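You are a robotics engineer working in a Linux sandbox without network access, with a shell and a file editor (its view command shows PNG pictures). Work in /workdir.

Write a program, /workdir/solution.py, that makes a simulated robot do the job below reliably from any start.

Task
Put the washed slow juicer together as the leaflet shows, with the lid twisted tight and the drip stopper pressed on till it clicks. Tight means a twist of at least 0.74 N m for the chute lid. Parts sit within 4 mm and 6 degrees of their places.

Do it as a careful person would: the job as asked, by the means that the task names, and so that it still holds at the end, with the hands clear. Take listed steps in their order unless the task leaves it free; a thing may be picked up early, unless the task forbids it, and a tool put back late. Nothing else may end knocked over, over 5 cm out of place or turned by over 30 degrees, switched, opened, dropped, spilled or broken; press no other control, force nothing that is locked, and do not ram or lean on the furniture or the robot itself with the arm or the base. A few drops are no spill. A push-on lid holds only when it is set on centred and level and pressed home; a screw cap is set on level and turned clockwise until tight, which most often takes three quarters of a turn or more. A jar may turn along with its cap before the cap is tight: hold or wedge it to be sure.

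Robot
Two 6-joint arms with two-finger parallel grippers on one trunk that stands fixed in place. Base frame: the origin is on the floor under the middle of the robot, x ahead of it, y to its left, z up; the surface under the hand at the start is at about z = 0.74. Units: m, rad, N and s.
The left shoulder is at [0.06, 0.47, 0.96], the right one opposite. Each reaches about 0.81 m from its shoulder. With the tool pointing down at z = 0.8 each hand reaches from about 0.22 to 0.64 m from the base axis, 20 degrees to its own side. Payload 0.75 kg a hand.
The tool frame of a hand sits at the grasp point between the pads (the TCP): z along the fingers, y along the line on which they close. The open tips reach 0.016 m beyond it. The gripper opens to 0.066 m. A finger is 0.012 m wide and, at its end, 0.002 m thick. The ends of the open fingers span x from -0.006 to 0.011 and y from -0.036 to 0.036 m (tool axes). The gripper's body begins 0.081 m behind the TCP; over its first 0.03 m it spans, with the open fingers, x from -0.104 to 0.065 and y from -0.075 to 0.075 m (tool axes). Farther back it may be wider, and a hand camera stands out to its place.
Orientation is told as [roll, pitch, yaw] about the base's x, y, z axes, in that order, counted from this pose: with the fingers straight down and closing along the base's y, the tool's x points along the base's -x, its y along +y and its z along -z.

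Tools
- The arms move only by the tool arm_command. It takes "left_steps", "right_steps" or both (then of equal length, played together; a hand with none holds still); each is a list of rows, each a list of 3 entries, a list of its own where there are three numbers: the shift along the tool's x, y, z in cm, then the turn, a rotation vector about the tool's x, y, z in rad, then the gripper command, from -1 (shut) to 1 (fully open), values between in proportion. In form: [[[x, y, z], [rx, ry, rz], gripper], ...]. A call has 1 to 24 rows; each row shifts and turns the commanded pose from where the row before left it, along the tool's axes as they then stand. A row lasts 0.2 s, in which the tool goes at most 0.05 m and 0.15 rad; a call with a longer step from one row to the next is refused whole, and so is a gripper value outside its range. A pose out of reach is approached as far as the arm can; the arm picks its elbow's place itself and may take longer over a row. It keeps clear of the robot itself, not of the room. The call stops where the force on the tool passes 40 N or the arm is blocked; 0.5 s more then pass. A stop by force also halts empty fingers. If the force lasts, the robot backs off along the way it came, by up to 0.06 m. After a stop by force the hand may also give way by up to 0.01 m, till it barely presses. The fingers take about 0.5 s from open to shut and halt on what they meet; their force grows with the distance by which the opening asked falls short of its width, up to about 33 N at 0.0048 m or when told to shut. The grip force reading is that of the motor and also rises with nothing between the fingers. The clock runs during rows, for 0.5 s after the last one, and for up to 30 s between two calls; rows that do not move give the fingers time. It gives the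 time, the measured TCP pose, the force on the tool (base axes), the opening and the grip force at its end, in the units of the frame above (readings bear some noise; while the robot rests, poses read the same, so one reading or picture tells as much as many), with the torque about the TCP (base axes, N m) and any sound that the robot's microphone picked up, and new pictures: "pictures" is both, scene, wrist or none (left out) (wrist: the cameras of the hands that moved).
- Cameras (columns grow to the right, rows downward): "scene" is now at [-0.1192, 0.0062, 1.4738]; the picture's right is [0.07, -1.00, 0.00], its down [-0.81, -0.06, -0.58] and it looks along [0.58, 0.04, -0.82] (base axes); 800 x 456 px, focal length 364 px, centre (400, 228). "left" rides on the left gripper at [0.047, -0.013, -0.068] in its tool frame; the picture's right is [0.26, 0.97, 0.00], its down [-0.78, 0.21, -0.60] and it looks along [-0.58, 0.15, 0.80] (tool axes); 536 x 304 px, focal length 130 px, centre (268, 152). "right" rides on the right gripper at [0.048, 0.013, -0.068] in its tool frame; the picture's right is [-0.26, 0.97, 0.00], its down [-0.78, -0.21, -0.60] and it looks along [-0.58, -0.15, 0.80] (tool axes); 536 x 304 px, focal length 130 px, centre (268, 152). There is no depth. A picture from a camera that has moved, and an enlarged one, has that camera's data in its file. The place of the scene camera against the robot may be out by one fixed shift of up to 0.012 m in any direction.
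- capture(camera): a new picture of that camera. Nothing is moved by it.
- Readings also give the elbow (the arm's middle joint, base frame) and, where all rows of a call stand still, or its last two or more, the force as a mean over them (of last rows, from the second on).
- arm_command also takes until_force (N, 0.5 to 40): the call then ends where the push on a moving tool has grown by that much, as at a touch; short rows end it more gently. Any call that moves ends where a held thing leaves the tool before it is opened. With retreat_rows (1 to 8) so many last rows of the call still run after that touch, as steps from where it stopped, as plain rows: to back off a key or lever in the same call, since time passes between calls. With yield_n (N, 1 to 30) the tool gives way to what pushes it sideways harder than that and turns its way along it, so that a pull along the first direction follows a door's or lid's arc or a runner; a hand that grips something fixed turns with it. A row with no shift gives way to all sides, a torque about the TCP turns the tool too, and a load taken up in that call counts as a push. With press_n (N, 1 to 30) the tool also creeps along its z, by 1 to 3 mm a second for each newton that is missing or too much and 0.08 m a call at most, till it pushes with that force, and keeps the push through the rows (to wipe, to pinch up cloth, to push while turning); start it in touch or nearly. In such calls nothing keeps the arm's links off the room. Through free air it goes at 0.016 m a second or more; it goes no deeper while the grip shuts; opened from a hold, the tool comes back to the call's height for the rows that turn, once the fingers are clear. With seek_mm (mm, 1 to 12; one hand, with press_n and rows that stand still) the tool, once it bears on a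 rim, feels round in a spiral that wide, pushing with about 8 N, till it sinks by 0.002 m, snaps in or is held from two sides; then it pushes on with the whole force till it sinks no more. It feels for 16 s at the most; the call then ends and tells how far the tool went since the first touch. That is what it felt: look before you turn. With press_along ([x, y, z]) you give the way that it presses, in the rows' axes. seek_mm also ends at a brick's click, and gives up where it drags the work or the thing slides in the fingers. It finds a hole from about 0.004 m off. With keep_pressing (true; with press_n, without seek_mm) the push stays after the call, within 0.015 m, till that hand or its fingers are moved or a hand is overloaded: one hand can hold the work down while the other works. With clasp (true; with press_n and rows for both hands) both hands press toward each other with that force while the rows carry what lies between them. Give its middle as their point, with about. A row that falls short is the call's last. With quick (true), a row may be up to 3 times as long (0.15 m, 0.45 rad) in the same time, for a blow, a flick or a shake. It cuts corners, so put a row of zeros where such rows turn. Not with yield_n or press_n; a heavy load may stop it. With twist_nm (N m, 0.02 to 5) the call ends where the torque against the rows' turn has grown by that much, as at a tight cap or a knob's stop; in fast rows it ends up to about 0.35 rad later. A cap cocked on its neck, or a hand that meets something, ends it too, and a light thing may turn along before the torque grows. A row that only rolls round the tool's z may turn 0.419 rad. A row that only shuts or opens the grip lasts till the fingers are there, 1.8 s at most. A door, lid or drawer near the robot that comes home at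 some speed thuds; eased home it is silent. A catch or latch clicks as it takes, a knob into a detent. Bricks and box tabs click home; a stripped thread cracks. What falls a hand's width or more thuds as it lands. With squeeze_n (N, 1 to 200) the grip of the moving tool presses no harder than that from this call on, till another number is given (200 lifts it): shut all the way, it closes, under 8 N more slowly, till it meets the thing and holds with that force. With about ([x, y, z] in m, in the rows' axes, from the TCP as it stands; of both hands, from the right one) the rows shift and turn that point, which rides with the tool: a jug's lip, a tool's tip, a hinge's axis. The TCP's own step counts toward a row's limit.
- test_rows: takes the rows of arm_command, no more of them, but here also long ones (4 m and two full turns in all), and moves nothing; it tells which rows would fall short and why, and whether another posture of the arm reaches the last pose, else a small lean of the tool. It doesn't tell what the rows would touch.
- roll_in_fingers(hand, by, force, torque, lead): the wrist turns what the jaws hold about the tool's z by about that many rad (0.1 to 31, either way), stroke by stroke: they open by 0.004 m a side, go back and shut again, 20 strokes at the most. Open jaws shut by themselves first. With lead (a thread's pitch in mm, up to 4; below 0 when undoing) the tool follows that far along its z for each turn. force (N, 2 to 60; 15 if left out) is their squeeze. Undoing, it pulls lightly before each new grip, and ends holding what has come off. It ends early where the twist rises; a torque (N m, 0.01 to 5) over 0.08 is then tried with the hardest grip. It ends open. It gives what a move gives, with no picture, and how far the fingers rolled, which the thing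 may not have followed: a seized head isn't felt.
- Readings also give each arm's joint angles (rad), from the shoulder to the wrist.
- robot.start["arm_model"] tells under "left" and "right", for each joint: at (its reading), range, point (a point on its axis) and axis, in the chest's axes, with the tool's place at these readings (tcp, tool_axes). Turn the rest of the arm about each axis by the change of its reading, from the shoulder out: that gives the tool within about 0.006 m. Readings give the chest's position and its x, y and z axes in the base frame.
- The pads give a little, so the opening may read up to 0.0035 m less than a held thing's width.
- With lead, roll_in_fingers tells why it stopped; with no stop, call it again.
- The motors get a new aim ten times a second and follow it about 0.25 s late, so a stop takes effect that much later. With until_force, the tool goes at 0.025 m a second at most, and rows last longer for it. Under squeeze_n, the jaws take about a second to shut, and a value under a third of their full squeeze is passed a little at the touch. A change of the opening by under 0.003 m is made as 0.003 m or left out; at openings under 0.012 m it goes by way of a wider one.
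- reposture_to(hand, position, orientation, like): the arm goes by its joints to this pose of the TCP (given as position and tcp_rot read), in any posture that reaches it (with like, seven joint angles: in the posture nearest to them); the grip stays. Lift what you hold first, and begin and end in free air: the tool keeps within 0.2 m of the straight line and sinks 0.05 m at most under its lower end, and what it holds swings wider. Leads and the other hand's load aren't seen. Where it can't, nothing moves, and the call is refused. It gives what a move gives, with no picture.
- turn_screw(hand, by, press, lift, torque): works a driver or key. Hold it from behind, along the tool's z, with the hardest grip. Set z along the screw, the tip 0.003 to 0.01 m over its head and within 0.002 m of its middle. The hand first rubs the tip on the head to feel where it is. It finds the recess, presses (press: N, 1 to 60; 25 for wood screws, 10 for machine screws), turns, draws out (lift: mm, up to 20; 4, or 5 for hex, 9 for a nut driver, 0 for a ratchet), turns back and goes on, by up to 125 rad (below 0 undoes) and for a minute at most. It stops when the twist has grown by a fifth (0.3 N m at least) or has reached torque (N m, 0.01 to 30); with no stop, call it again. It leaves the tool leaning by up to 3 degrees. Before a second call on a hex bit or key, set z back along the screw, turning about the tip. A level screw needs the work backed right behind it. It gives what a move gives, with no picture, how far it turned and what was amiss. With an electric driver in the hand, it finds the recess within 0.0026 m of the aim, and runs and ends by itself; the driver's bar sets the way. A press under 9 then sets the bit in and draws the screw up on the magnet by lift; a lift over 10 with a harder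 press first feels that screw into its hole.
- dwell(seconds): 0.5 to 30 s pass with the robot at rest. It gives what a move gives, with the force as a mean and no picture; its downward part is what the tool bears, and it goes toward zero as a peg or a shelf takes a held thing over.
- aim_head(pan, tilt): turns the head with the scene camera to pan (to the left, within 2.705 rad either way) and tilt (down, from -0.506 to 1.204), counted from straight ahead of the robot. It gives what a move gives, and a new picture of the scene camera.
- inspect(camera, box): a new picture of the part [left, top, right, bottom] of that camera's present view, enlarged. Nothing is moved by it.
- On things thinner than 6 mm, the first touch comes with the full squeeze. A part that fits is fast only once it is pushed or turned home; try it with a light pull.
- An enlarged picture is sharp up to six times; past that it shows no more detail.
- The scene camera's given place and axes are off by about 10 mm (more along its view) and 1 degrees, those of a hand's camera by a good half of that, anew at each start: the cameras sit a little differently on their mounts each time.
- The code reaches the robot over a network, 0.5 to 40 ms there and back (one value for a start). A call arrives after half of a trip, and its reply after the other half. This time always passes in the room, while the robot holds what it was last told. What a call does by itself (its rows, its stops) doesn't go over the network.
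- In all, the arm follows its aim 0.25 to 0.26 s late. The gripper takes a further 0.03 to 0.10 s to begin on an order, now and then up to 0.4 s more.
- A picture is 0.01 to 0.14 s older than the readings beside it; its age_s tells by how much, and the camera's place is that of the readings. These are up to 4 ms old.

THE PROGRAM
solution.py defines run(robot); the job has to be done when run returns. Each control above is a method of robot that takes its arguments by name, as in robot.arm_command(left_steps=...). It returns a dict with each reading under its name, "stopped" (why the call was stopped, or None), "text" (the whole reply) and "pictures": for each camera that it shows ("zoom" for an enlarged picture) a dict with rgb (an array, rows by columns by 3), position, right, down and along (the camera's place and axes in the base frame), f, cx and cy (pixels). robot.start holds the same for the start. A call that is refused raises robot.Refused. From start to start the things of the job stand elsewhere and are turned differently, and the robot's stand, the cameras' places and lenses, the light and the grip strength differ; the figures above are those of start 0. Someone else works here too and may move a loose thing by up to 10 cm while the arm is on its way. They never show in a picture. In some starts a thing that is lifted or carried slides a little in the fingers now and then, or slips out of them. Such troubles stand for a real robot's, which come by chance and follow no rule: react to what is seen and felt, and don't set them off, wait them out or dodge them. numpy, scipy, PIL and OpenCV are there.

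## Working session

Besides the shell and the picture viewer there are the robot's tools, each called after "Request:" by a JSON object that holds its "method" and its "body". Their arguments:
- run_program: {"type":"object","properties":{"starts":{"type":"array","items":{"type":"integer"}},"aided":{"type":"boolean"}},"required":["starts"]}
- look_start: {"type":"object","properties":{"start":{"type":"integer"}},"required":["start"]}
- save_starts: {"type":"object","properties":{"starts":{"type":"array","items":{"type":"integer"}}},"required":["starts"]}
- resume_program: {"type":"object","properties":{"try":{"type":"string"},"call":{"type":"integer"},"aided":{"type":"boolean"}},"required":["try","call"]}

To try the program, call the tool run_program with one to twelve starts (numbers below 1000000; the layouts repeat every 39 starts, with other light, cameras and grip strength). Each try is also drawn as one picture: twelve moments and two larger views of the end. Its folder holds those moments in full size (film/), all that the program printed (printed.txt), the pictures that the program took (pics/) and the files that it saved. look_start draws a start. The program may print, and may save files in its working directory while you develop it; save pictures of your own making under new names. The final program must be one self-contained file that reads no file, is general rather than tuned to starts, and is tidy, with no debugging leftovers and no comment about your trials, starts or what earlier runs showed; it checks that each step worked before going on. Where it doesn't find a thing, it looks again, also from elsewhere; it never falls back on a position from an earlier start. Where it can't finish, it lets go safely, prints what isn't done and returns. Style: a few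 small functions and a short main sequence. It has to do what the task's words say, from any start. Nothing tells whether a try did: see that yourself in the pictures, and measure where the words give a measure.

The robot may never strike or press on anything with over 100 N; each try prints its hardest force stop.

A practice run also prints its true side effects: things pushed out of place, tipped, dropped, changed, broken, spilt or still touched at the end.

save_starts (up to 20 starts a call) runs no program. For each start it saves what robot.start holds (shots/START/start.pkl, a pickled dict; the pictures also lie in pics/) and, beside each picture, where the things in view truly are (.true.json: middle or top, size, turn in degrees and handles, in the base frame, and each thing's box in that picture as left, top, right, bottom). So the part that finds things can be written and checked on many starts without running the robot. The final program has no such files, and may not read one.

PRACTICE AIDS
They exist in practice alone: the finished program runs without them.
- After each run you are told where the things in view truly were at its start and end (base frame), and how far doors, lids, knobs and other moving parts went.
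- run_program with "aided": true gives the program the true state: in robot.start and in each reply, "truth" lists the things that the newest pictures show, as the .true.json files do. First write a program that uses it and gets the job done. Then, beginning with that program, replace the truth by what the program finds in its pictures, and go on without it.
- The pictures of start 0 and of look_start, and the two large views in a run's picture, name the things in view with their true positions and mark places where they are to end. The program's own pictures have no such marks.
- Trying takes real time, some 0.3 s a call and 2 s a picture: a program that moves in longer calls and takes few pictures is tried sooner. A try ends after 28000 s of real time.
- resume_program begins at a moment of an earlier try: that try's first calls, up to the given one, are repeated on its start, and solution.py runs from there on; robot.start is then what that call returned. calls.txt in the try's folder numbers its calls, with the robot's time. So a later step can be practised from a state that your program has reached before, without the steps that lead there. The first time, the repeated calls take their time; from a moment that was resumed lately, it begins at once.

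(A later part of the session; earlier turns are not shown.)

Request:
{"method": "run_program", "body": {"starts": [0,3,6,8,10,12,13,15,17,18], "aided": true}}

```text
start 0: the program ran to its end; ended at 390 s after 300 calls; force stops 0; side effects: jc strainer was dropped, not set down; jc drum was dropped, not set down; jc beaker was dropped, not set down; jc auger was dropped, not set down; jc lid was dropped, not set down; picture: runs/021_start0/film.png
truly, at the start (base frame, m): juicer motor base middle [0.466, 0.007, 0.831], turned -78.0 degrees; juice beaker middle [0.324, -0.361, 0.782], turned -112.0 degrees; pulp pot middle [0.418, -0.272, 0.782], turned -81.0 degrees; froth sieve middle [0.295, -0.214, 0.753], turned 96.0 degrees; juicer drum middle [0.489, 0.238, 0.78], turned -90.0 degrees; shaft seal middle [0.268, 0.168, 0.745], turned -39.0 degrees; wiper cage middle [0.455, 0.417, 0.773], turned -9.0 degrees; strainer basket middle [0.315, 0.44, 0.774], turned -11.0 degrees; juicer auger middle [0.591, -0.358, 0.778], turned 65.0 degrees; fruit hopper middle [0.454, -0.445, 0.763], turned -109.0 degrees; fruit pusher middle [0.286, 0.017, 0.786], turned 72.0 degrees; drip stopper middle [0.232, 0.099, 0.749], turned -14.0 degrees; chute lid middle [0.579, -0.225, 0.777], turned -93.0 degrees
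truly, at the end (base frame, m): juicer motor base middle [0.466, 0.007, 0.831], turned -78.0 degrees; juice beaker middle [0.369, 0.027, 0.8], turned -179.0 degrees; pulp pot middle [0.42, -0.157, 0.782], turned 95.0 degrees; froth sieve middle [0.271, -0.039, 0.753], turned 84.0 degrees; juicer drum middle [0.433, 0.339, 0.78], turned 32.0 degrees; shaft seal middle [0.416, 0.063, 0.763], turned 31.0 degrees; wiper cage middle [0.533, 0.382, 0.773], turned -15.0 degrees; strainer basket middle [0.481, 0.167, 0.774], turned 43.0 degrees; juicer auger middle [0.72, -0.442, 0.77], turned -152.0 degrees; fruit hopper middle [0.629, -0.194, 0.763], turned -143.0 degrees; fruit pusher middle [0.276, 0.071, 0.763], turned 37.0 degrees; drip stopper middle [0.329, 0.088, 0.749], turned 5.0 degrees; chute lid middle [0.474, 0.007, 0.903], turned -87.0 degrees

start 3: the program ran to its end; ended at 485 s after 378 calls; force stops 0; side effects: none; picture: runs/021_start3/film.png
truly, at the start (base frame, m): juicer motor base middle [0.467, 0.038, 0.831], turned -94.0 degrees; juice beaker middle [0.657, -0.285, 0.782], turned -21.0 degrees; pulp pot middle [0.358, -0.167, 0.782], turned 154.0 degrees; froth sieve middle [0.269, -0.011, 0.753], turned 176.0 degrees; juicer drum middle [0.457, 0.302, 0.78], turned -88.0 degrees; shaft seal middle [0.293, 0.335, 0.745], turned 17.0 degrees; wiper cage middle [0.454, 0.467, 0.773], turned -78.0 degrees; strainer basket middle [0.281, 0.492, 0.774], turned 142.0 degrees; juicer auger middle [0.495, -0.305, 0.778], turned -90.0 degrees; fruit hopper middle [0.377, -0.332, 0.763], turned 17.0 degrees; fruit pusher middle [0.246, -0.325, 0.786], turned -42.0 degrees; drip stopper middle [0.226, 0.318, 0.749],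 turned -163.0 degrees; chute lid middle [0.49, -0.16, 0.777], turned -90.0 degrees
truly, at the end (base frame, m): juicer motor base middle [0.467, 0.038, 0.831], turned -94.0 degrees; juice beaker middle [0.41, 0.112, 0.794], turned 17.0 degrees; pulp pot middle [0.4, -0.028, 0.795], turned 157.0 degrees; froth sieve middle [0.41, 0.111, 0.836], turned -158.0 degrees; juicer drum middle [0.482, 0.035, 0.9], turned -93.0 degrees; shaft seal middle [0.343, 0.268, 0.745], turned -178.0 degrees; wiper cage middle [0.562, 0.256, 0.773], turned -106.0 degrees; strainer basket middle [0.435, 0.398, 0.774], turned 93.0 degrees; juicer auger middle [0.509, -0.267, 0.778], turned -89.0 degrees; fruit hopper middle [0.37, -0.231, 0.763], turned 30.0 degrees; fruit pusher middle [0.482, 0.006, 0.912], turned -119.0 degrees; drip stopper middle [0.259, 0.324, 0.749], turned 175.0 degrees; chute lid middle [0.479, -0.171, 0.777], turned -64.0 degrees

start 6: the program ran to its end; ended at 380 s after 290 calls; force stops 1, the hardest at 53 N; side effects: none; picture: runs/021_start6/film.png
truly, at the start (base frame, m): juicer motor base middle [0.493, -0.04, 0.831], turned -90.0 degrees; juice beaker middle [0.301, -0.123, 0.782], turned -64.0 degrees; pulp pot middle [0.557, -0.406, 0.782], turned -178.0 degrees; froth sieve middle [0.278, -0.256, 0.753], turned -156.0 degrees; juicer drum middle [0.483, 0.169, 0.78], turned -92.0 degrees; shaft seal middle [0.317, 0.15, 0.745], turned -6.0 degrees; wiper cage middle [0.495, 0.414, 0.773], turned -1.0 degrees; strainer basket middle [0.267, 0.322, 0.774], turned -172.0 degrees; juicer auger middle [0.528, -0.502, 0.778], turned 100.0 degrees; fruit hopper middle [0.293, -0.434, 0.763], turned -87.0 degrees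; fruit pusher middle [0.375, -0.303, 0.786], turned -16.0 degrees; drip stopper middle [0.263, 0.134, 0.749], turned -25.0 degrees; chute lid middle [0.511, -0.25, 0.777], turned -92.0 degrees
truly, at the end (base frame, m): juicer motor base middle [0.493, -0.04, 0.831], turned -90.0 degrees; juice beaker middle [0.43, 0.022, 0.799], turned -28.0 degrees; pulp pot middle [0.431, -0.11, 0.795], turned -176.0 degrees; froth sieve middle [0.33, -0.101, 0.753], turned 53.0 degrees; juicer drum middle [0.465, 0.117, 0.786], turned -100.0 degrees; shaft seal middle [0.317, 0.15, 0.745], turned -6.0 degrees; wiper cage middle [0.6, 0.25, 0.802], turned 16.0 degrees; strainer basket middle [0.3, 0.235, 0.774], turned 172.0 degrees; juicer auger middle [0.518, -0.041, 0.91], turned 120.0 degrees; fruit hopper middle [0.343, -0.172, 0.763], turned -152.0 degrees; fruit pusher middle [0.503, -0.243, 0.762], turned -26.0 degrees; drip stopper middle [0.424, 0.027, 0.768], turned 17.0 degrees; chute lid middle [0.542, -0.159, 0.782], turned 31.0 degrees

start 8: the program ran to its end; ended at 453 s after 358 calls; force stops 1, the hardest at 40 N; side effects: none; picture: runs/021_start8/film.png
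truly, at the start (base frame, m): juicer motor base middle [0.494, 0.023, 0.831], turned -90.0 degrees; juice beaker middle [0.49, -0.186, 0.782], turned -123.0 degrees; pulp pot middle [0.402, -0.146, 0.782], turned 176.0 degrees; froth sieve middle [0.299, -0.047, 0.753], turned -86.0 degrees; juicer drum middle [0.429, 0.285, 0.78], turned -92.0 degrees; shaft seal middle [0.296, 0.297, 0.745], turned -135.0 degrees; wiper cage middle [0.512, 0.501, 0.773], turned -89.0 degrees; strainer basket middle [0.365, 0.459, 0.774], turned 131.0 degrees; juicer auger middle [0.236, -0.32, 0.778], turned -23.0 degrees; fruit hopper middle [0.396, -0.321, 0.763], turned -85.0 degrees; fruit pusher middle [0.216, -0.222, 0.786], turned 104.0 degrees; drip stopper middle [0.259, 0.121, 0.749], turned -50.0 degrees; chute lid middle [0.653, -0.201, 0.777], turned 151.0 degrees
truly, at the end (base frame, m): juicer motor base middle [0.494, 0.023, 0.831], turned -90.0 degrees; juice beaker middle [0.431, 0.092, 0.794], turned -69.0 degrees; pulp pot middle [0.43, -0.047, 0.795], turned -178.0 degrees; froth sieve middle [0.431, 0.092, 0.836], turned -57.0 degrees; juicer drum middle [0.508, 0.021, 0.9], turned -90.0 degrees; shaft seal middle [0.277, 0.345, 0.745], turned -135.0 degrees; wiper cage middle [0.505, 0.195, 0.773], turned -113.0 degrees; strainer basket middle [0.536, 0.226, 0.84], turned 103.0 degrees; juicer auger middle [0.559, -0.294, 0.771], turned -2.0 degrees; fruit hopper middle [0.395, -0.325, 0.763], turned -87.0 degrees; fruit pusher middle [0.261, -0.165, 0.763], turned 46.0 degrees; drip stopper middle [0.384, 0.196, 0.751], turned 82.0 degrees; chute lid middle [0.457, -0.159, 0.782], turned 173.0 degrees

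start 10: the program ran to its end; ended at 512 s after 407 calls; force stops 0; side effects: none; picture: runs/021_start10/film.png
truly, at the start (base frame, m): juicer motor base middle [0.521, 0.011, 0.831], turned -99.0 degrees; juice beaker middle [0.418, -0.174, 0.782], turned 54.0 degrees; pulp pot middle [0.296, -0.112, 0.782], turned 136.0 degrees; froth sieve middle [0.265, -0.325, 0.753], turned -7.0 degrees; juicer drum middle [0.523, 0.263, 0.78], turned -90.0 degrees; shaft seal middle [0.267, 0.169, 0.745], turned -42.0 degrees; wiper cage middle [0.528, 0.496, 0.773], turned 17.0 degrees; strainer basket middle [0.342, 0.353, 0.774], turned 40.0 degrees; juicer auger middle [0.642, -0.406, 0.778], turned 38.0 degrees; fruit hopper middle [0.389, -0.329, 0.763], turned 71.0 degrees; fruit pusher middle [0.502, -0.329, 0.786], turned 87.0 degrees; drip stopper middle [0.362, 0.195, 0.749], turned -20.0 degrees; chute lid middle [0.669, -0.243, 0.777], turned -120.0 degrees
truly, at the end (base frame, m): juicer motor base middle [0.521, 0.011, 0.831], turned -99.0 degrees; juice beaker middle [0.468, 0.09, 0.794], turned -70.0 degrees; pulp pot middle [0.448, -0.049, 0.795], turned 122.0 degrees; froth sieve middle [0.467, 0.09, 0.836], turned 123.0 degrees; juicer drum middle [0.536, 0.007, 0.9], turned -99.0 degrees; shaft seal middle [0.524, 0.017, 0.871], turned 159.0 degrees; wiper cage middle [0.496, 0.356, 0.773], turned 16.0 degrees; strainer basket middle [0.543, 0.01, 0.946], turned 65.0 degrees; juicer auger middle [0.491, -0.35, 0.77], turned 117.0 degrees; fruit hopper middle [0.852, -0.165, 0.763], turned 93.0 degrees; fruit pusher middle [0.37, -0.445, 0.763], turned 147.0 degrees; drip stopper middle [0.362, 0.195, 0.749], turned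 -21.0 degrees; chute lid middle [0.632, -0.255, 0.777], turned -120.0 degrees

start 12: the program ran to its end; ended at 387 s after 307 calls; force stops 0; side effects: jc drum is still touched; picture: runs/021_start12/film.png
truly, at the start (base frame, m): juicer motor base middle [0.464, -0.049, 0.831], turned -90.0 degrees; juice beaker middle [0.261, -0.141, 0.782], turned -118.0 degrees; pulp pot middle [0.331, -0.267, 0.782], turned -156.0 degrees; froth sieve middle [0.238, -0.27, 0.753], turned 166.0 degrees; juicer drum middle [0.485, 0.182, 0.78], turned -92.0 degrees; shaft seal middle [0.289, 0.137, 0.745], turned -178.0 degrees; wiper cage middle [0.544, 0.399, 0.773], turned -35.0 degrees; strainer basket middle [0.302, 0.378, 0.774], turned -143.0 degrees; juicer auger middle [0.517, -0.438, 0.778], turned -99.0 degrees; fruit hopper middle [0.276, -0.443, 0.763], turned 164.0 degrees; fruit pusher middle [0.439, -0.325, 0.786], turned -137.0 degrees; drip stopper middle [0.251, 0.016, 0.749], turned 118.0 degrees; chute lid middle [0.679, -0.261, 0.777], turned -148.0 degrees
truly, at the end (base frame, m):

start 13: the program ran to its end; ended at 380 s after 309 calls; force stops 0; side effects: jc strainer was dropped, not set down; jc pulp was dropped, not set down; jc drum was dropped, not set down; picture: runs/021_start13/film.png
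truly, at the start (base frame, m): juicer motor base middle [0.418, -0.002, 0.831], turned -94.0 degrees; juice beaker middle [0.341, -0.248, 0.782], turned 0.0 degrees; pulp pot middle [0.252, -0.421, 0.782], turned -171.0 degrees; froth sieve middle [0.253, -0.199, 0.753], turned -82.0 degrees; juicer drum middle [0.508, 0.248, 0.78], turned -73.0 degrees; shaft seal middle [0.228, 0.321, 0.745], turned -65.0 degrees; wiper cage middle [0.533, 0.434, 0.773], turned -107.0 degrees; strainer basket middle [0.377, 0.495, 0.774], turned 121.0 degrees; juicer auger middle [0.592, -0.431, 0.778], turned 107.0 degrees; fruit hopper middle [0.433, -0.421, 0.763], turned -43.0 degrees; fruit pusher middle [0.238, -0.294, 0.786], turned -24.0 degrees; drip stopper middle [0.358, 0.313, 0.749], turned -160.0 degrees; chute lid middle [0.482, -0.237, 0.777], turned 108.0 degrees
truly, at the end (base frame, m): juicer motor base middle [0.418, -0.002, 0.831], turned -94.0 degrees; juice beaker middle [0.467, -0.112, 0.769], turned -75.0 degrees; pulp pot middle [0.251, -0.421, 0.782], turned -171.0 degrees; froth sieve middle [0.269, -0.119, 0.753], turned -84.0 degrees; juicer drum middle [0.383, 0.132, 0.792], turned -111.0 degrees; shaft seal middle [0.482, 0.145, 0.754], turned 112.0 degrees; wiper cage middle [0.348, 0.374, 0.792], turned -146.0 degrees; strainer basket middle [0.54, 0.299, 0.774], turned 141.0 degrees; juicer auger middle [0.569, -0.302, 0.778], turned 117.0 degrees; fruit hopper middle [0.464, -0.302, 0.763], turned -7.0 degrees; fruit pusher middle [0.248, -0.061, 0.763], turned -54.0 degrees; drip stopper middle [0.39, 0.215, 0.749], turned 160.0 degrees; chute lid middle [0.493, -0.202, 0.777], turned 112.0 degrees

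start 15: the program ran to its end; ended at 385 s after 297 calls; force stops 1, the hardest at 47 N; side effects: jc beaker is still touched; picture: runs/021_start15/film.png
truly, at the start (base frame, m): juicer motor base middle [0.413, 0.002, 0.831], turned -93.0 degrees; juice beaker middle [0.342, -0.164, 0.782], turned -90.0 degrees; pulp pot middle [0.359, -0.258, 0.782], turned 88.0 degrees; froth sieve middle [0.239, -0.141, 0.753], turned -80.0 degrees; juicer drum middle [0.43, 0.253, 0.78], turned -127.0 degrees; shaft seal middle [0.242, 0.185, 0.745], turned -59.0 degrees; wiper cage middle [0.518, 0.491, 0.773], turned 71.0 degrees; strainer basket middle [0.359, 0.498, 0.774], turned 168.0 degrees; juicer auger middle [0.672, -0.289, 0.778], turned -87.0 degrees; fruit hopper middle [0.483, -0.481, 0.763], turned 16.0 degrees; fruit pusher middle [0.219, -0.332, 0.786], turned 0.0 degrees; drip stopper middle [0.275, 0.299, 0.749], turned 142.0 degrees; chute lid middle [0.525, -0.242, 0.777], turned 59.0 degrees
truly, at the end (base frame, m): juicer motor base middle [0.413, 0.002, 0.831], turned -93.0 degrees; juice beaker middle [0.209, 0.099, 0.769], turned 169.0 degrees; pulp pot middle [0.427, -0.322, 0.769], turned -169.0 degrees; froth sieve middle [0.296, -0.031, 0.76], turned -56.0 degrees; juicer drum middle [0.31, 0.16, 0.784], turned -128.0 degrees; shaft seal middle [0.24, 0.185, 0.745], turned -62.0 degrees; wiper cage middle [0.52, 0.33, 0.773], turned 39.0 degrees; strainer basket middle [0.349, 0.386, 0.786], turned 126.0 degrees; juicer auger middle [0.437, 0.001, 0.91], turned -48.0 degrees; fruit hopper middle [0.559, -0.173, 0.772], turned 42.0 degrees; fruit pusher middle [0.314, -0.358, 0.763], turned -33.0 degrees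; drip stopper middle [0.31, 0.249, 0.749], turned 124.0 degrees; chute lid middle [0.498, -0.245, 0.777], turned 70.0 degrees

start 17: the program ran to its end; ended at 390 s after 284 calls; force stops 0; side effects: jc lid is still touched; picture: runs/021_start17/film.png
truly, at the start (base frame, m): juicer motor base middle [0.455, -0.032, 0.831], turned -96.0 degrees; juice beaker middle [0.403, -0.239, 0.782], turned 137.0 degrees; pulp pot middle [0.404, -0.327, 0.782], turned 95.0 degrees; froth sieve middle [0.301, -0.221, 0.753], turned -119.0 degrees; juicer drum middle [0.548, 0.221, 0.78], turned -74.0 degrees; shaft seal middle [0.292, -0.12, 0.745], turned 164.0 degrees; wiper cage middle [0.611, 0.454, 0.773], turned 17.0 degrees; strainer basket middle [0.418, 0.426, 0.774], turned 113.0 degrees; juicer auger middle [0.567, -0.451, 0.778], turned 29.0 degrees; fruit hopper middle [0.391, -0.54, 0.763], turned 79.0 degrees; fruit pusher middle [0.267, -0.446, 0.786], turned -65.0 degrees; drip stopper middle [0.298, 0.086, 0.749], turned -20.0 degrees; chute lid middle [0.722, -0.226, 0.777], turned 164.0 degrees
truly, at the end (base frame, m): juicer motor base middle [0.463, -0.024, 0.831], turned -104.0 degrees; juice beaker middle [0.446, -0.182, 0.782], turned 137.0 degrees; pulp pot middle [0.417, -0.3, 0.782], turned 98.0 degrees; froth sieve middle [0.391, 0.009, 0.765], turned -113.0 degrees; juicer drum middle [0.324, 0.064, 0.784], turned 129.0 degrees; shaft seal middle [0.292, -0.12, 0.745], turned 164.0 degrees; wiper cage middle [0.607, 0.364, 0.773], turned 11.0 degrees; strainer basket middle [0.47, 0.331, 0.774], turned 116.0 degrees; juicer auger middle [0.648, -0.292, 0.771], turned -7.0 degrees; fruit hopper middle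 [0.511, -0.255, 0.763], turned 165.0 degrees; fruit pusher middle [0.413, -0.244, 0.763], turned 50.0 degrees; drip stopper middle [0.421, 0.078, 0.761], turned -157.0 degrees; chute lid middle [0.223, -0.214, 0.764], turned 108.0 degrees

start 18: the program ran to its end; ended at 487 s after 375 calls; force stops 0; side effects: jc lid was dropped, not set down; jc auger was dropped, not set down; jc strainer was dropped, not set down; picture: runs/021_start18/film.png
truly, at the start (base frame, m): juicer motor base middle [0.514, 0.072, 0.831], turned -90.0 degrees; juice beaker middle [0.495, -0.113, 0.782], turned -99.0 degrees; pulp pot middle [0.405, -0.221, 0.782], turned -26.0 degrees; froth sieve middle [0.305, -0.273, 0.753], turned 130.0 degrees; juicer drum middle [0.557, 0.296, 0.78], turned -88.0 degrees; shaft seal middle [0.343, 0.151, 0.745], turned -97.0 degrees; wiper cage middle [0.578, 0.53, 0.773], turned 33.0 degrees; strainer basket middle [0.337, 0.267, 0.774], turned -166.0 degrees; juicer auger middle [0.574, -0.33, 0.778], turned -36.0 degrees; fruit hopper middle [0.428, -0.378, 0.763], turned 5.0 degrees; fruit pusher middle [0.363, 0.058, 0.786], turned 83.0 degrees; drip stopper middle [0.4, 0.369, 0.749], turned 95.0 degrees; chute lid middle [0.665, -0.155, 0.777], turned -66.0 degrees
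truly, at the end (base frame, m): juicer motor base middle [0.514, 0.072, 0.831], turned -90.0 degrees; juice beaker middle [0.451, 0.143, 0.794], turned -176.0 degrees; pulp pot middle [0.452, 0.003, 0.795], turned -7.0 degrees; froth sieve middle [0.451, 0.145, 0.836], turned -117.0 degrees; juicer drum middle [0.529, 0.072, 0.9], turned -90.0 degrees; shaft seal middle [0.511, 0.092, 0.88], turned 25.0 degrees; wiper cage middle [0.453, 0.248, 0.792], turned -39.0 degrees; strainer basket middle [0.335, 0.269, 0.774], turned -167.0 degrees; juicer auger middle [0.503, -0.086, 0.778], turned 33.0 degrees; fruit hopper middle [0.452, -0.233, 0.763], turned 48.0 degrees; fruit pusher middle [0.311, 0.047, 0.763], turned -103.0 degrees; drip stopper middle [0.415, 0.206, 0.749], turned -30.0 degrees; chute lid middle [0.659, -0.119, 0.777], turned -62.0 degrees
```

```bash
cd /workdir; for s in 0 13 18 3 6 8 10 12 15 17; do echo "== $s"; grep -E "DROP|LANDED|^[0-9]+ [0-9]+s TROUBLE [a-z]+ [^i]|left the tool;|heard: [a-z]" runs/021_start$s/log.txt | grep -v "TROUBLE in" | sed -E 's/^[0-9]+ [0-9]+s //; s/DROP (\w+) share \S+ \w+ \S+ \S+ (z\S+).*/\1 \2 >/; s/LANDED \w+ (\S+) (\S+) (\S+) (\S+).*/\3 \4;/; s/.*heard: /h:/; s/.*left the tool.*/SLIP/' | cut -c1-70 | tr '\n' ' '; echo; done
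```

```text
== 0
pot z37.1 > z0..85 t0; beaker z192.5 > h:thud z9..111 t15; sieve z126.7 > h:thud z0..26 t180; drum z302.2 > h:thud z0..80 t180; stopper z106.7 > h:thud z0..18 t180; seal z166.4 > h:thud z9..36 t26; cage z101.0 > h:thud z0..66 t0; basket z189.1 > h:thud z0..68 t0; auger z202.1 > z-20..80 t98; lid z269.5 > h:thud z110..217 t12; hopper z262.4 > h:thud z0..46 t180; pusher z64.8 > z-18..64 t81; 
== 13
pot z232.7 > h:thud z0..85 t0; beaker z110.5 > h:thud z-12..70 t90; sieve z143.1 > h:thud z12..38 t0; drum z259.9 > h:thud z-9..115 t15; stopper z81.8 > z0..18 t0; seal z170.1 > z-6..33 t90; cage z113.3 > h:thud z-19..123 t85; basket z146.1 > z0..68 t0; auger z85.9 > h:thud z0..76 t0; lid z75.1 > z0..75 t0; hopper z121.9 > z0..46 t0; pusher z253.7 > h:thud, thud z-18..64 t81; 
== 18
stopper z170.2 > h:thud z0..18 t180; seal z228.8 > z120..159 t90; cage z399.3 > h:thud z-16..120 t85; basket z238.9 > h:thud z0..68 t0; auger z144.2 > h:thud z0..76 t0; lid z145.0 > h:thud z0..75 t0; hopper z75.5 > z0..46 t0; pusher z228.7 > h:thud z-10..57 t81; 
== 3
stopper z54.8 > z0..18 t180; seal z80.2 > z0..10 t180; cage z214.7 > h:thud z0..66 t0; basket z103.3 > z0..68 t0; auger z81.2 > z-2..93 t14; lid z230.6 > h:thud z0..75 t0; hopper z71.2 > z0..46 t0; pusher z280.1 > h:thud z126..218 t0; 
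== 6
pot z157.3 > h:thud z12..97 t0; beaker z31.2 > z11..107 t11; sieve z105.3 > z0..26 t180; drum z202.6 > z-7..98 t7; stopper z149.9 > h:thud z16..40 t12; TROUBLE seal the left arm was stopped: stopped in row 6 (left hand): t cage z132.5 > z-7..131 t129; basket z54.2 > z0..68 t0; auger z200.0 > z110..202 t89; lid z210.2 > z-46..128 t123; hopper z278.2 > h:thud | stops so far: 1, the hardest at 53 N z-30..93 t38; pusher z242.5 > z-18..63 t81; 
== 8
stopper z217.7 > h:thud z-3..24 t90; TROUBLE seal the fingers missed the seal cage z330.8 > h:thud z0..66 t0; basket z179.3 > h:thud z66..134 t0; auger z262.4 > z-27..87 t98; lid z354.9 > z-50..134 t124; TROUBLE hopper the right arm was stopped: stopped in row 5 (right hand pusher z36.0 > z-14..60 t81; 
== 10
stopper z100.4 > h:thud z0..18 t0; seal z226.6 > h:thud z126..136 t0; cage z218.1 > h:thud z0..66 t0; basket z316.5 > h:thud z200..268 t0; auger z109.3 > z-27..87 t98; lid z101.4 > h:thud z0..75 t0; hopper z346.3 > h:thud z0..46 t0; pusher z68.6 > z-15..61 t81; 
== 12
pot z37.0 > z18..103 t0; beaker z29.9 > z-1..59 t90; sieve z105.2 > h:thud z0..26 t0; drum z215.5 > h:thud z-39..170 t56; stopper z115.0 > z12..30 t0; seal z166.0 > h:thud z6..49 t96; cage z191.1 > z0..66 t180; basket z46.1 > z0..68 t0; auger z72.4 > z0..76 t0; lid z307.7 > z116..262 t26; hopper z145.4 > z0..46 t180; pusher z127.7 > h:thud, thud z125..222 t4; 
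== 15
pot z112.0 > z85..170 t0; beaker z157.1 > h:thud z-11..69 t90; sieve z129.1 > h:thud z-8..49 t24; drum z303.8 > h:thud z-5..94 t175; stopper z57.4 > z0..18 t0; TROUBLE seal the left arm was stopped: stopped in row 15 (left hand):  cage z353.2 > h:thud | stops so far: 1, the hardest at 47 N z0..66 t0; basket z76.3 > z-25..117 t86; auger z217.0 > z132..208 t0; SLIP SLIP hopper z215.4 > z-1..66 t169; pusher z284.0 > h:thud, thud | stops so far: 1, the hardest at 47 N z-17..63 t81; 
== 17
pot z208.1 > h:thud z0..85 t0; TROUBLE beaker the beaker is not where it was sieve z222.8 > h:thud z12..38 t0; drum z190.9 > z120..200 t0; stopper z159.2 > h:thud z11..36 t166; TROUBLE seal the fingers missed the seal cage z62.7 > z0..66 t0; basket z78.7 > z0..68 t0; auger z217.2 > z-25..87 t98; lid z394.3 > h:thud z-72..119 t79; hopper z146.6 > z0..46 t0; pusher z126.6 > h:thud z-18..64 t81; 
```

```bash
cd /workdir; g(){ echo "== $1 $2"; awk "/PLAN $2/{f=1} f{print; if(/TROUBLE $2/) exit}" runs/021_start$1/log.txt | grep -v "stops so far: [0-9], the hardest at [0-9]* N$" | cut -c1-190 | head -${3:-14}; }; g 8 seal; g 17 seal; g 6 seal; g 15 seal; g 8 hopper; g 17 beaker; g 15 lid 12
```

```text
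== 8 seal
218 268s PLAN seal left lean 22 flip 1 pinch 0 cost 14.6 drop 33 4.4s
218 268s - plan_part  4.5s
219 278s   travel l miss 3
221 278s   fit seal:0.98 f:1.00 f:0.98 | hand [-0.2  0.2 -0.6 -0.2  0.1 -0.2] seal [ 0. -0. -0.  0.  0.  0.] 0.3s
221 278s       seal 291.3 292.3 z-0.0 t0.0 y0 | true 296 297 z0..10 t0 y-135
223 278s   fit seal:0.97 f:1.00 f:0.98 | hand [ 0.3 -0.2  0.6  0.1  0.1 -0. ] seal [ 0.  0. -0.  0.  0.  0.] 0.3s
223 278s       seal 291.3 292.4 z-0.0 t0.0 y0 | true 296 297 z0..10 t0 y-135
224 281s   glide l x1 miss [ 0.2 -1.  -0.3] 0.2deg F [ 2.2 -0.8  2.7] Mz 0.06 w50.5
225 282s   trim l x1 miss [ 0.7  0.1 -0.2] 0.4deg F [-2.6  2.   0.9] Mz 0.04 w50.5
226 286s TROUBLE in grasp Trouble the fingers missed the seal
226 286s TROUBLE seal the fingers missed the seal
== 17 seal
141 192s PLAN seal right lean 24 flip 1 pinch 0 cost 2.0 drop 0 0.1s
141 192s - plan_part  0.1s
142 223s    ! arm_command the right wrist leant on something, up to 8 N
142 223s   travel r miss 7
144 223s   fit seal:0.95 base:0.60 f:0.68 f:0.10 | hand [ 0.  -0.7 -0.6 -1.  -0.  -0.5] seal [ 0.1 -0.1  0.   0.   0.  -0. ] 0.3s
144 223s       seal 288.8 -105.9 z0.0 t0.0 y-0 | true 292 -120 z0..10 t0 y164
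146 223s   fit seal:0.79 base:0.56 f:0.87 f:0.75 | hand [-0.1 -1.6  1.1  0.5  0.1  0.4] seal [-1.   0.7  0.3  0.  -0.  -0. ] 0.3s
146 223s       seal 287.7 -105.2 z0.4 t0.0 y-0 | true 292 -120 z0..10 t0 y164
147 226s   glide r x1 miss [-11.7  -6.5 -15.1] 2.7deg F [-0.1 -0.3 18.3] Mz 0.07 w50.0
151 231s   trim r x4 miss [-10.6  -7.1 -17.1] 2.0deg F [ -6.5 -12.7  23.9] Mz -0.05 w50.0
152 234s TROUBLE in grasp Trouble the fingers missed the seal
152 234s TROUBLE seal the fingers missed the seal
== 6 seal
149 212s PLAN seal left lean 38 flip 1 pinch 0 cost 2.9 drop 0 0.4s
149 212s - plan_part  0.4s
150 219s   travel l miss 10
152 219s   fit seal:0.98 f:0.98 f:0.95 | hand [ 0.8 -0.2 -0.8  0.3  0.2 -0.2] seal [ 0.1 -0.1 -0.  -0.   0.  -0. ] 0.2s
152 219s       seal 311.3 145.3 z-0.0 t0.0 y-0 | true 317 150 z0..10 t0 y-6
154 219s   fit seal:0.97 f:0.98 f:0.95 | hand [ 0.  -0.2 -0.   0.1  0.  -0.1] seal [ 0.  0. -0. -0.  0.  0.] 0.3s
154 219s       seal 311.3 145.3 z-0.0 t0.0 y0 | true 317 150 z0..10 t0 y-6
155 222s    ! arm_command stops so far: 1, the hardest at 53 N | stopped in row 6 (left hand): the force on the tool passed its limit at 53 N (the readings are from after the stop); the comm
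155 222s   glide l x1 miss [-41.7  -2.4 -44.4] 5.1deg F [-8.8  6.4  0.7] Mz 0.01 w50.5
155 222s TROUBLE in pick_up Stopped the left arm was stopped: stopped in row 6 (left hand): the force on the tool passed its limit at 53 N (the readings are from after the stop); the command
155 222s TROUBLE seal the left arm was stopped: stopped in row 6 (left hand): the force on the tool passed its limit at 53 N (the readings are from after the stop); the commanded pose is now
== 15 seal
162 220s PLAN seal left lean 18 flip 1 pinch 0 cost 1.9 drop 0 0.1s
162 220s - plan_part  0.1s
163 230s    ! arm_command stops so far: 1, the hardest at 47 N | stopped in row 15 (left hand): the force on the tool passed its limit at 47 N (the readings are from after the stop); the com
163 230s TROUBLE in pick_up Stopped the left arm was stopped: stopped in row 15 (left hand): the force on the tool passed its limit at 47 N (the readings are from after the stop); the comman
163 230s TROUBLE seal the left arm was stopped: stopped in row 15 (left hand): the force on the tool passed its limit at 47 N (the readings are from after the stop); the commanded pose is no
== 8 hopper
322 407s PLAN hopper right lean 50 flip 0 pinch 1 cost 4.3 drop 0 0.2s
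322 407s - plan_part  0.2s
323 413s   travel r miss 1
325 413s   fit hopp:0.95 | hand [-0.7 -1.   0.8  0.2 -0.   0.2] hopper [-0.8 -3.8  0.  -0.  -0.  -0. ] 0.4s
325 413s       hopper 387.5 -330.3 z0.0 t0.0 y-0 | true 395 -325 z0..46 t0 y-87
327 413s   fit hopp:0.94 | hand [ 0.4  0.7 -0.6 -0.1  0.1  0.2] hopper [-0.  0.  0. -0. -0.  0.] 0.4s
327 413s       hopper 387.5 -330.3 z0.0 t0.0 y-0 | true 395 -325 z0..46 t0 y-87
328 416s   glide r x1 miss [-11.3  -8.3 -23.4] 4.4deg F [ 1.9  4.3 30.1] Mz 0.0 w22.8
330 416s   fit hopp:0.91 | hand [-0.1 -0.1 -0.1  0.  -0.1 -0. ] hopper [ 0.2 -0.1 -0.1  0.   0.  -0. ] 0.3s
330 416s       hopper 387.6 -330.4 z-0.0 t0.0 y-0 | true 395 -325 z0..46 t0 y-87
331 418s    ! arm_command stops so far: 1, the hardest at 40 N | stopped in row 5 (right hand): the force on the tool passed its limit at 40 N (the readings are from after the stop); the com
331 418s   glide r x1 miss [-10.4  -5.3 -43.2] 4.3deg F [-2.1 -1.4 -2.4] Mz 0.01 w22.8
331 418s TROUBLE in pick_up Stopped the right arm was stopped: stopped in row 5 (right hand): the force on the tool passed its limit at 40 N (the readings are from after the stop); the comma
331 418s TROUBLE hopper the right arm was stopped: stopped in row 5 (right hand): the force on the tool passed its limit at 40 N (the readings are from after the stop); the commanded pose is
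== 17 beaker
58 90s PLAN beaker right lean 28 flip 0 pinch 0 cost 2.7 drop 0 0.6s
58 90s - plan_part  0.7s
59 98s   travel r miss 5
61 98s   fit seal:0.89 siev:1.00 beak:0.17 f:0.68 f:0.90 | hand [ 0.4  1.1  0.4 -0.2  0.3  0.2] beaker [ 2.5 13.5  0.   0.   0.  -0. ] 0.7s
61 98s       beaker 403.0 -210.3 z0.0 t0.0 y-0 | true 446 -182 z0..85 t0 y137
61 98s - lose beaker 0.0s
61 98s TROUBLE in pick_up Trouble the beaker is not where it was
61 98s TROUBLE beaker the beaker is not where it was
== 15 lid
240 310s PLAN lid right lean 30 flip 0 pinch 0 cost 1.3 drop 0 0.1s
240 310s - plan_part  0.2s
241 317s   travel r miss 6
243 317s   fit lid:0.92 f:0.65 | hand [-0.2 -0.2 -0.5  0.  -0.1  0.4] lid [ 0.1 -0.  -0.1  0.  -0.  -0. ] 0.3s
243 317s       lid 543.3 -235.5 z-0.1 t0.0 y-0 | true 525 -242 z0..75 t0 y59
245 317s   fit lid:0.94 f:0.70 | hand [ 0.1  0.8  0.1 -0.2  0.1 -0.1] lid [ 0.1 -0.  -0.1 -0.  -0.  -0. ] 0.3s
245 317s       lid 543.4 -235.6 z-0.2 t0.0 y-0 | true 525 -242 z0..75 t0 y59
246 320s   glide r x1 miss [1.4 2.2 1.2] 0.2deg F [-6.6 -4.   3.6] Mz 0.0 w65.9
247 321s   trim r x1 miss [-0.2 -0.8  0.7] 0.9deg F [ 3.   1.6 -0.3] Mz -0.09 w65.9
248 322s - grasp w50.3 g32.8 0.0s
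249 324s    ! arm_command stops so far: 1, the hardest at 47 N | stopped in row 4 (right hand): the held thing left the tool; the commanded pose is now the measured one
249 324s   glide r x1 miss [ 0.3 -1.8  2.9] 0.6deg F [-1.  -0.1  0.2] Mz -0.09 w0.0
```

```bash
cd /workdir && wc -l src/*.py dev/*.py && ls runs | tail -30
```

```text
    21 src/_head.py
    96 src/a_geom.py
   147 src/b_shape.py
   176 src/c_vision.py
    66 src/d_parts.py
   191 src/e_arm.py
   219 src/f_plan.py
   112 src/g_find.py
   172 src/h_eyes.py
   210 src/i_work.py
    82 src/j_force.py
   114 src/k_main.py
    19 dev/an1.py
    32 dev/an2.py
    30 dev/an3.py
    25 dev/an4.py
    16 dev/bias.py
     7 dev/build.py
    71 dev/cal.py
    61 dev/cal2.py
    35 dev/cal3.py
    36 dev/cal4.py
    51 dev/cal5.py
    24 dev/calf.py
    16 dev/drumhead.py
    19 dev/drumhead2.py
    36 dev/exp1.py
    47 dev/exp2.py
    22 dev/exp3.py
    41 dev/fake.py
    10 dev/findtest.py
   109 dev/hooks.py
    19 dev/lib.py
     7 dev/look7.py
    35 dev/main_aided.py
    18 dev/main_collect.py
    27 dev/main_drop.py
    22 dev/main_fric.py
    22 dev/main_log.py
    25 dev/models0.py
    16 dev/mont.py
    15 dev/mounttest.py
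    13 dev/mounttest2.py
    26 dev/picsof.py
    12 dev/planseal.py
    22 dev/plantest.py
     7 dev/rect.py
    15 dev/sealcol.py
    22 dev/sealgeo.py
    11 dev/sealrel.py
    11 dev/show.py
    30 dev/squash.py
    20 dev/squash2.py
    26 dev/squash3.py
    19 dev/stiff.py
     8 dev/stiff2.py
    14 dev/surv.py
    72 dev/util.py
    17 dev/way4.py
  2864 total
019_start1
019_start10
019_start11
019_start12
019_start14
019_start16
019_start19
019_start4
019_start6
019_start9
020_start1
020_start11
020_start14
020_start16
020_start19
020_start2
020_start4
020_start5
020_start7
020_start9
021_start0
021_start10
021_start12
021_start13
021_start15
021_start17
021_start18
021_start3
021_start6
021_start8
```

```bash
cd /workdir && cat src/g_find.py
```

```text
# ---------------------------------------------------------------- finding parts

WORKTOP = np.array([(0.18, -0.68), (0.79, 0.68)])
KEYED = ("base", "drum")  # the other parts are round
# How far a part may be from where it is thought to be: in mm along its axes, and in degrees about them.
STANDING, FALLEN = ((3, 3, 0), (0, 0, 3)), ((5, 5, 5), (9, 9, 0))
HELD, SLID = ((0.7,) * 3, (1.5,) * 3), ((5,) * 3, (10,) * 3)
SEATED, CAUGHT = ((2, 2, 3), (2, 2, 2)), ((2, 2, 3), (8, 8, 2))


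def shows(shares, part):
    """Whether enough of a part's edges were found. Those of clear parts are faint."""
    return shares[part] > (0.42 if part.name in ("beaker", "drum") else 0.55)


def bounds(part):
    return apply(part.T, hull_of(part.name).corners)


def loosely(part, mm, degrees):
    """A covariance for a part's pose."""
    heading = degrees[2] if part.name in KEYED else 0
    return spread(np.array(mm), np.array([*degrees[:2], heading]))


def grid(low, high, step):
    x, y = (np.linspace(a, b, 2 * math.ceil((b - a) / step) + 1)[1::2] for a, b in zip(low, high))
    return np.array(box(x, y, [0]))


def fallen(name):
    """The poses in which a part can lie on the table, other than upright."""
    profile = np.concatenate([piece.rz for piece in SHAPES[name] if isinstance(piece, Lathe) and not piece.at.any()])
    hull = ConvexHull(np.r_[profile, profile * [-1, 1]])
    for ends, (r, z, height) in zip(hull.points[hull.simplices], hull.equations):
        if r > -1e-6 and z > -0.99 and np.linalg.norm(ends[0] - ends[1]) > 0.3 * np.ptp(profile[:, 1]):
            rest = pose(-height * UP) @ spin(Y, math.acos(-z))
            yield from spin(Z, np.arange(0, 360, 15 if z < 0.99 else 360) * DEG) @ rest


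def tints(view, name, points):
    """How the colours seen at these points differ from a part's own, as logarithms."""
    uv = view.project(points)
    u, v = uv[view.inside(uv)].astype(int).T
    return np.log((view.rgb[v, u] + 5.0) / np.add(COLOURS[name], 5))


def likeness(view, part, within):
    """How well edges and colour bear out that a part is where it is thought to be: 0 to 1."""
    points, tangents = view.outline(part)
    if len(points) < 12:
        return 0
    found = np.sum(view.misses(view.project(points), view.normals(points, tangents))[1] < within)
    whole = len(view.outline(part, alone=True)[0])
    tint = np.median(tints(view, part.name, np.r_[points, apply(part.T, part.shape[0].surface(4 * MM))]), 0)
    return found / (0.6 * len(points) + 0.4 * whole) / (1 + (tint.std() / 0.17) ** 4 + (tint.mean() / 0.7) ** 4)


def has_gone(view, part):
    """Whether the view shows the place of a part, but not the part."""
    distances = view.meets(part)[0]
    return len(distances) > 15 and np.mean(distances < 2) < 0.45


def candidates(view, shape, poses, offsets):
    """Slide a shape from each pose by each offset. Returns the poses where most of its edges are met, best first."""
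    found = []
    for T in poses:
        points, tangents = view.outline(Frame(T, shape=shape), step=9, alone=True)
        if len(points) > 8:
            every = 1 + len(points) // 90
            points, tangents = points[::every], tangents[::every]
            misses = view.misses(view.project(points + offsets[:, None]), view.normals(points, tangents))
            score = agreement(*misses[1:], 4).mean(1)
            found.append((score.max(), shifted(T, offsets[score.argmax()])))
    return [T for _, T in sorted(found, key=lambda entry: -entry[0])]


def perches(view, part, seat):
    """The poses, level or aslant, in which a part best matches a view as caught above its seat."""
    middle, top = pose(hull_of(part.name).middle[2] * UP), PLACES[part.name].halts[-1][0]
    tilts = [twist(np.r_[0, 0, 0, axis]) for lean in (0.01, 0.25, 0.5, 0.75, 1) for axis in ring(lean, 0, 1)]
    poses = [shifted(seat @ middle @ tilt @ inv(middle), top / 2 * MM * UP) for tilt in tilts[11:]]
    offsets = np.array(box((-2, 0, 2), (-2, 0, 2), np.arange(-top / 2, top / 2, 1.5))) * MM
    skin = part.shape[0].surface(4 * MM)
    return [T for T in candidates(view, part.shape, poses, offsets)
            if np.sum(tints(view, part.name, apply(T, skin)).std(1) < 0.25) > 0.2 * len(skin)][:3]


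def clashes(part, others):
    middle = apply(part.T, [hull_of(part.name).middle])
    return any(hull_of(other.name).distance(apply(inv(other.T), middle))[0] < 0 for other in others)


def search(view, name, area, rests, others):
    """The part as it best matches a view in an area of the table, clear of the others; and how well."""
    distance = np.linalg.norm(view.camera.p - np.r_[area.mean(0), TABLE])
    tile, keyed, best = 0.13 * distance, name in KEYED, (0, None)
    poses = [shifted(rest, middle + TABLE * UP) for middle, rest in itertools.product(grid(*area, tile), rests)]
    offsets = grid([-tile / 2] * 2, [tile / 2] * 2, 4 * distance / view.f)
    for T in candidates(view, SHAPES[name][:1] if keyed else SHAPES[name], poses, offsets)[:12]:
        part = Frame(T, shape=SHAPES[name], name=name)
        if clashes(part, others):
            continue
        if keyed:
            turned = [Frame(P, shape=part.shape, name=name) for P in T @ spin(Z, np.arange(0, 360, 10) * DEG)]
            part = max(turned, key=lambda guess: likeness(view, guess, 5))
        fit([(view, [part])], {part: loosely(part, *(STANDING if lean_of(T) < DEG else FALLEN))}, search=False)
        best = max(best, (likeness(view, part, 2), part), key=lambda entry: entry[0])
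        if best[0] > 0.88:
            break
    return best
```

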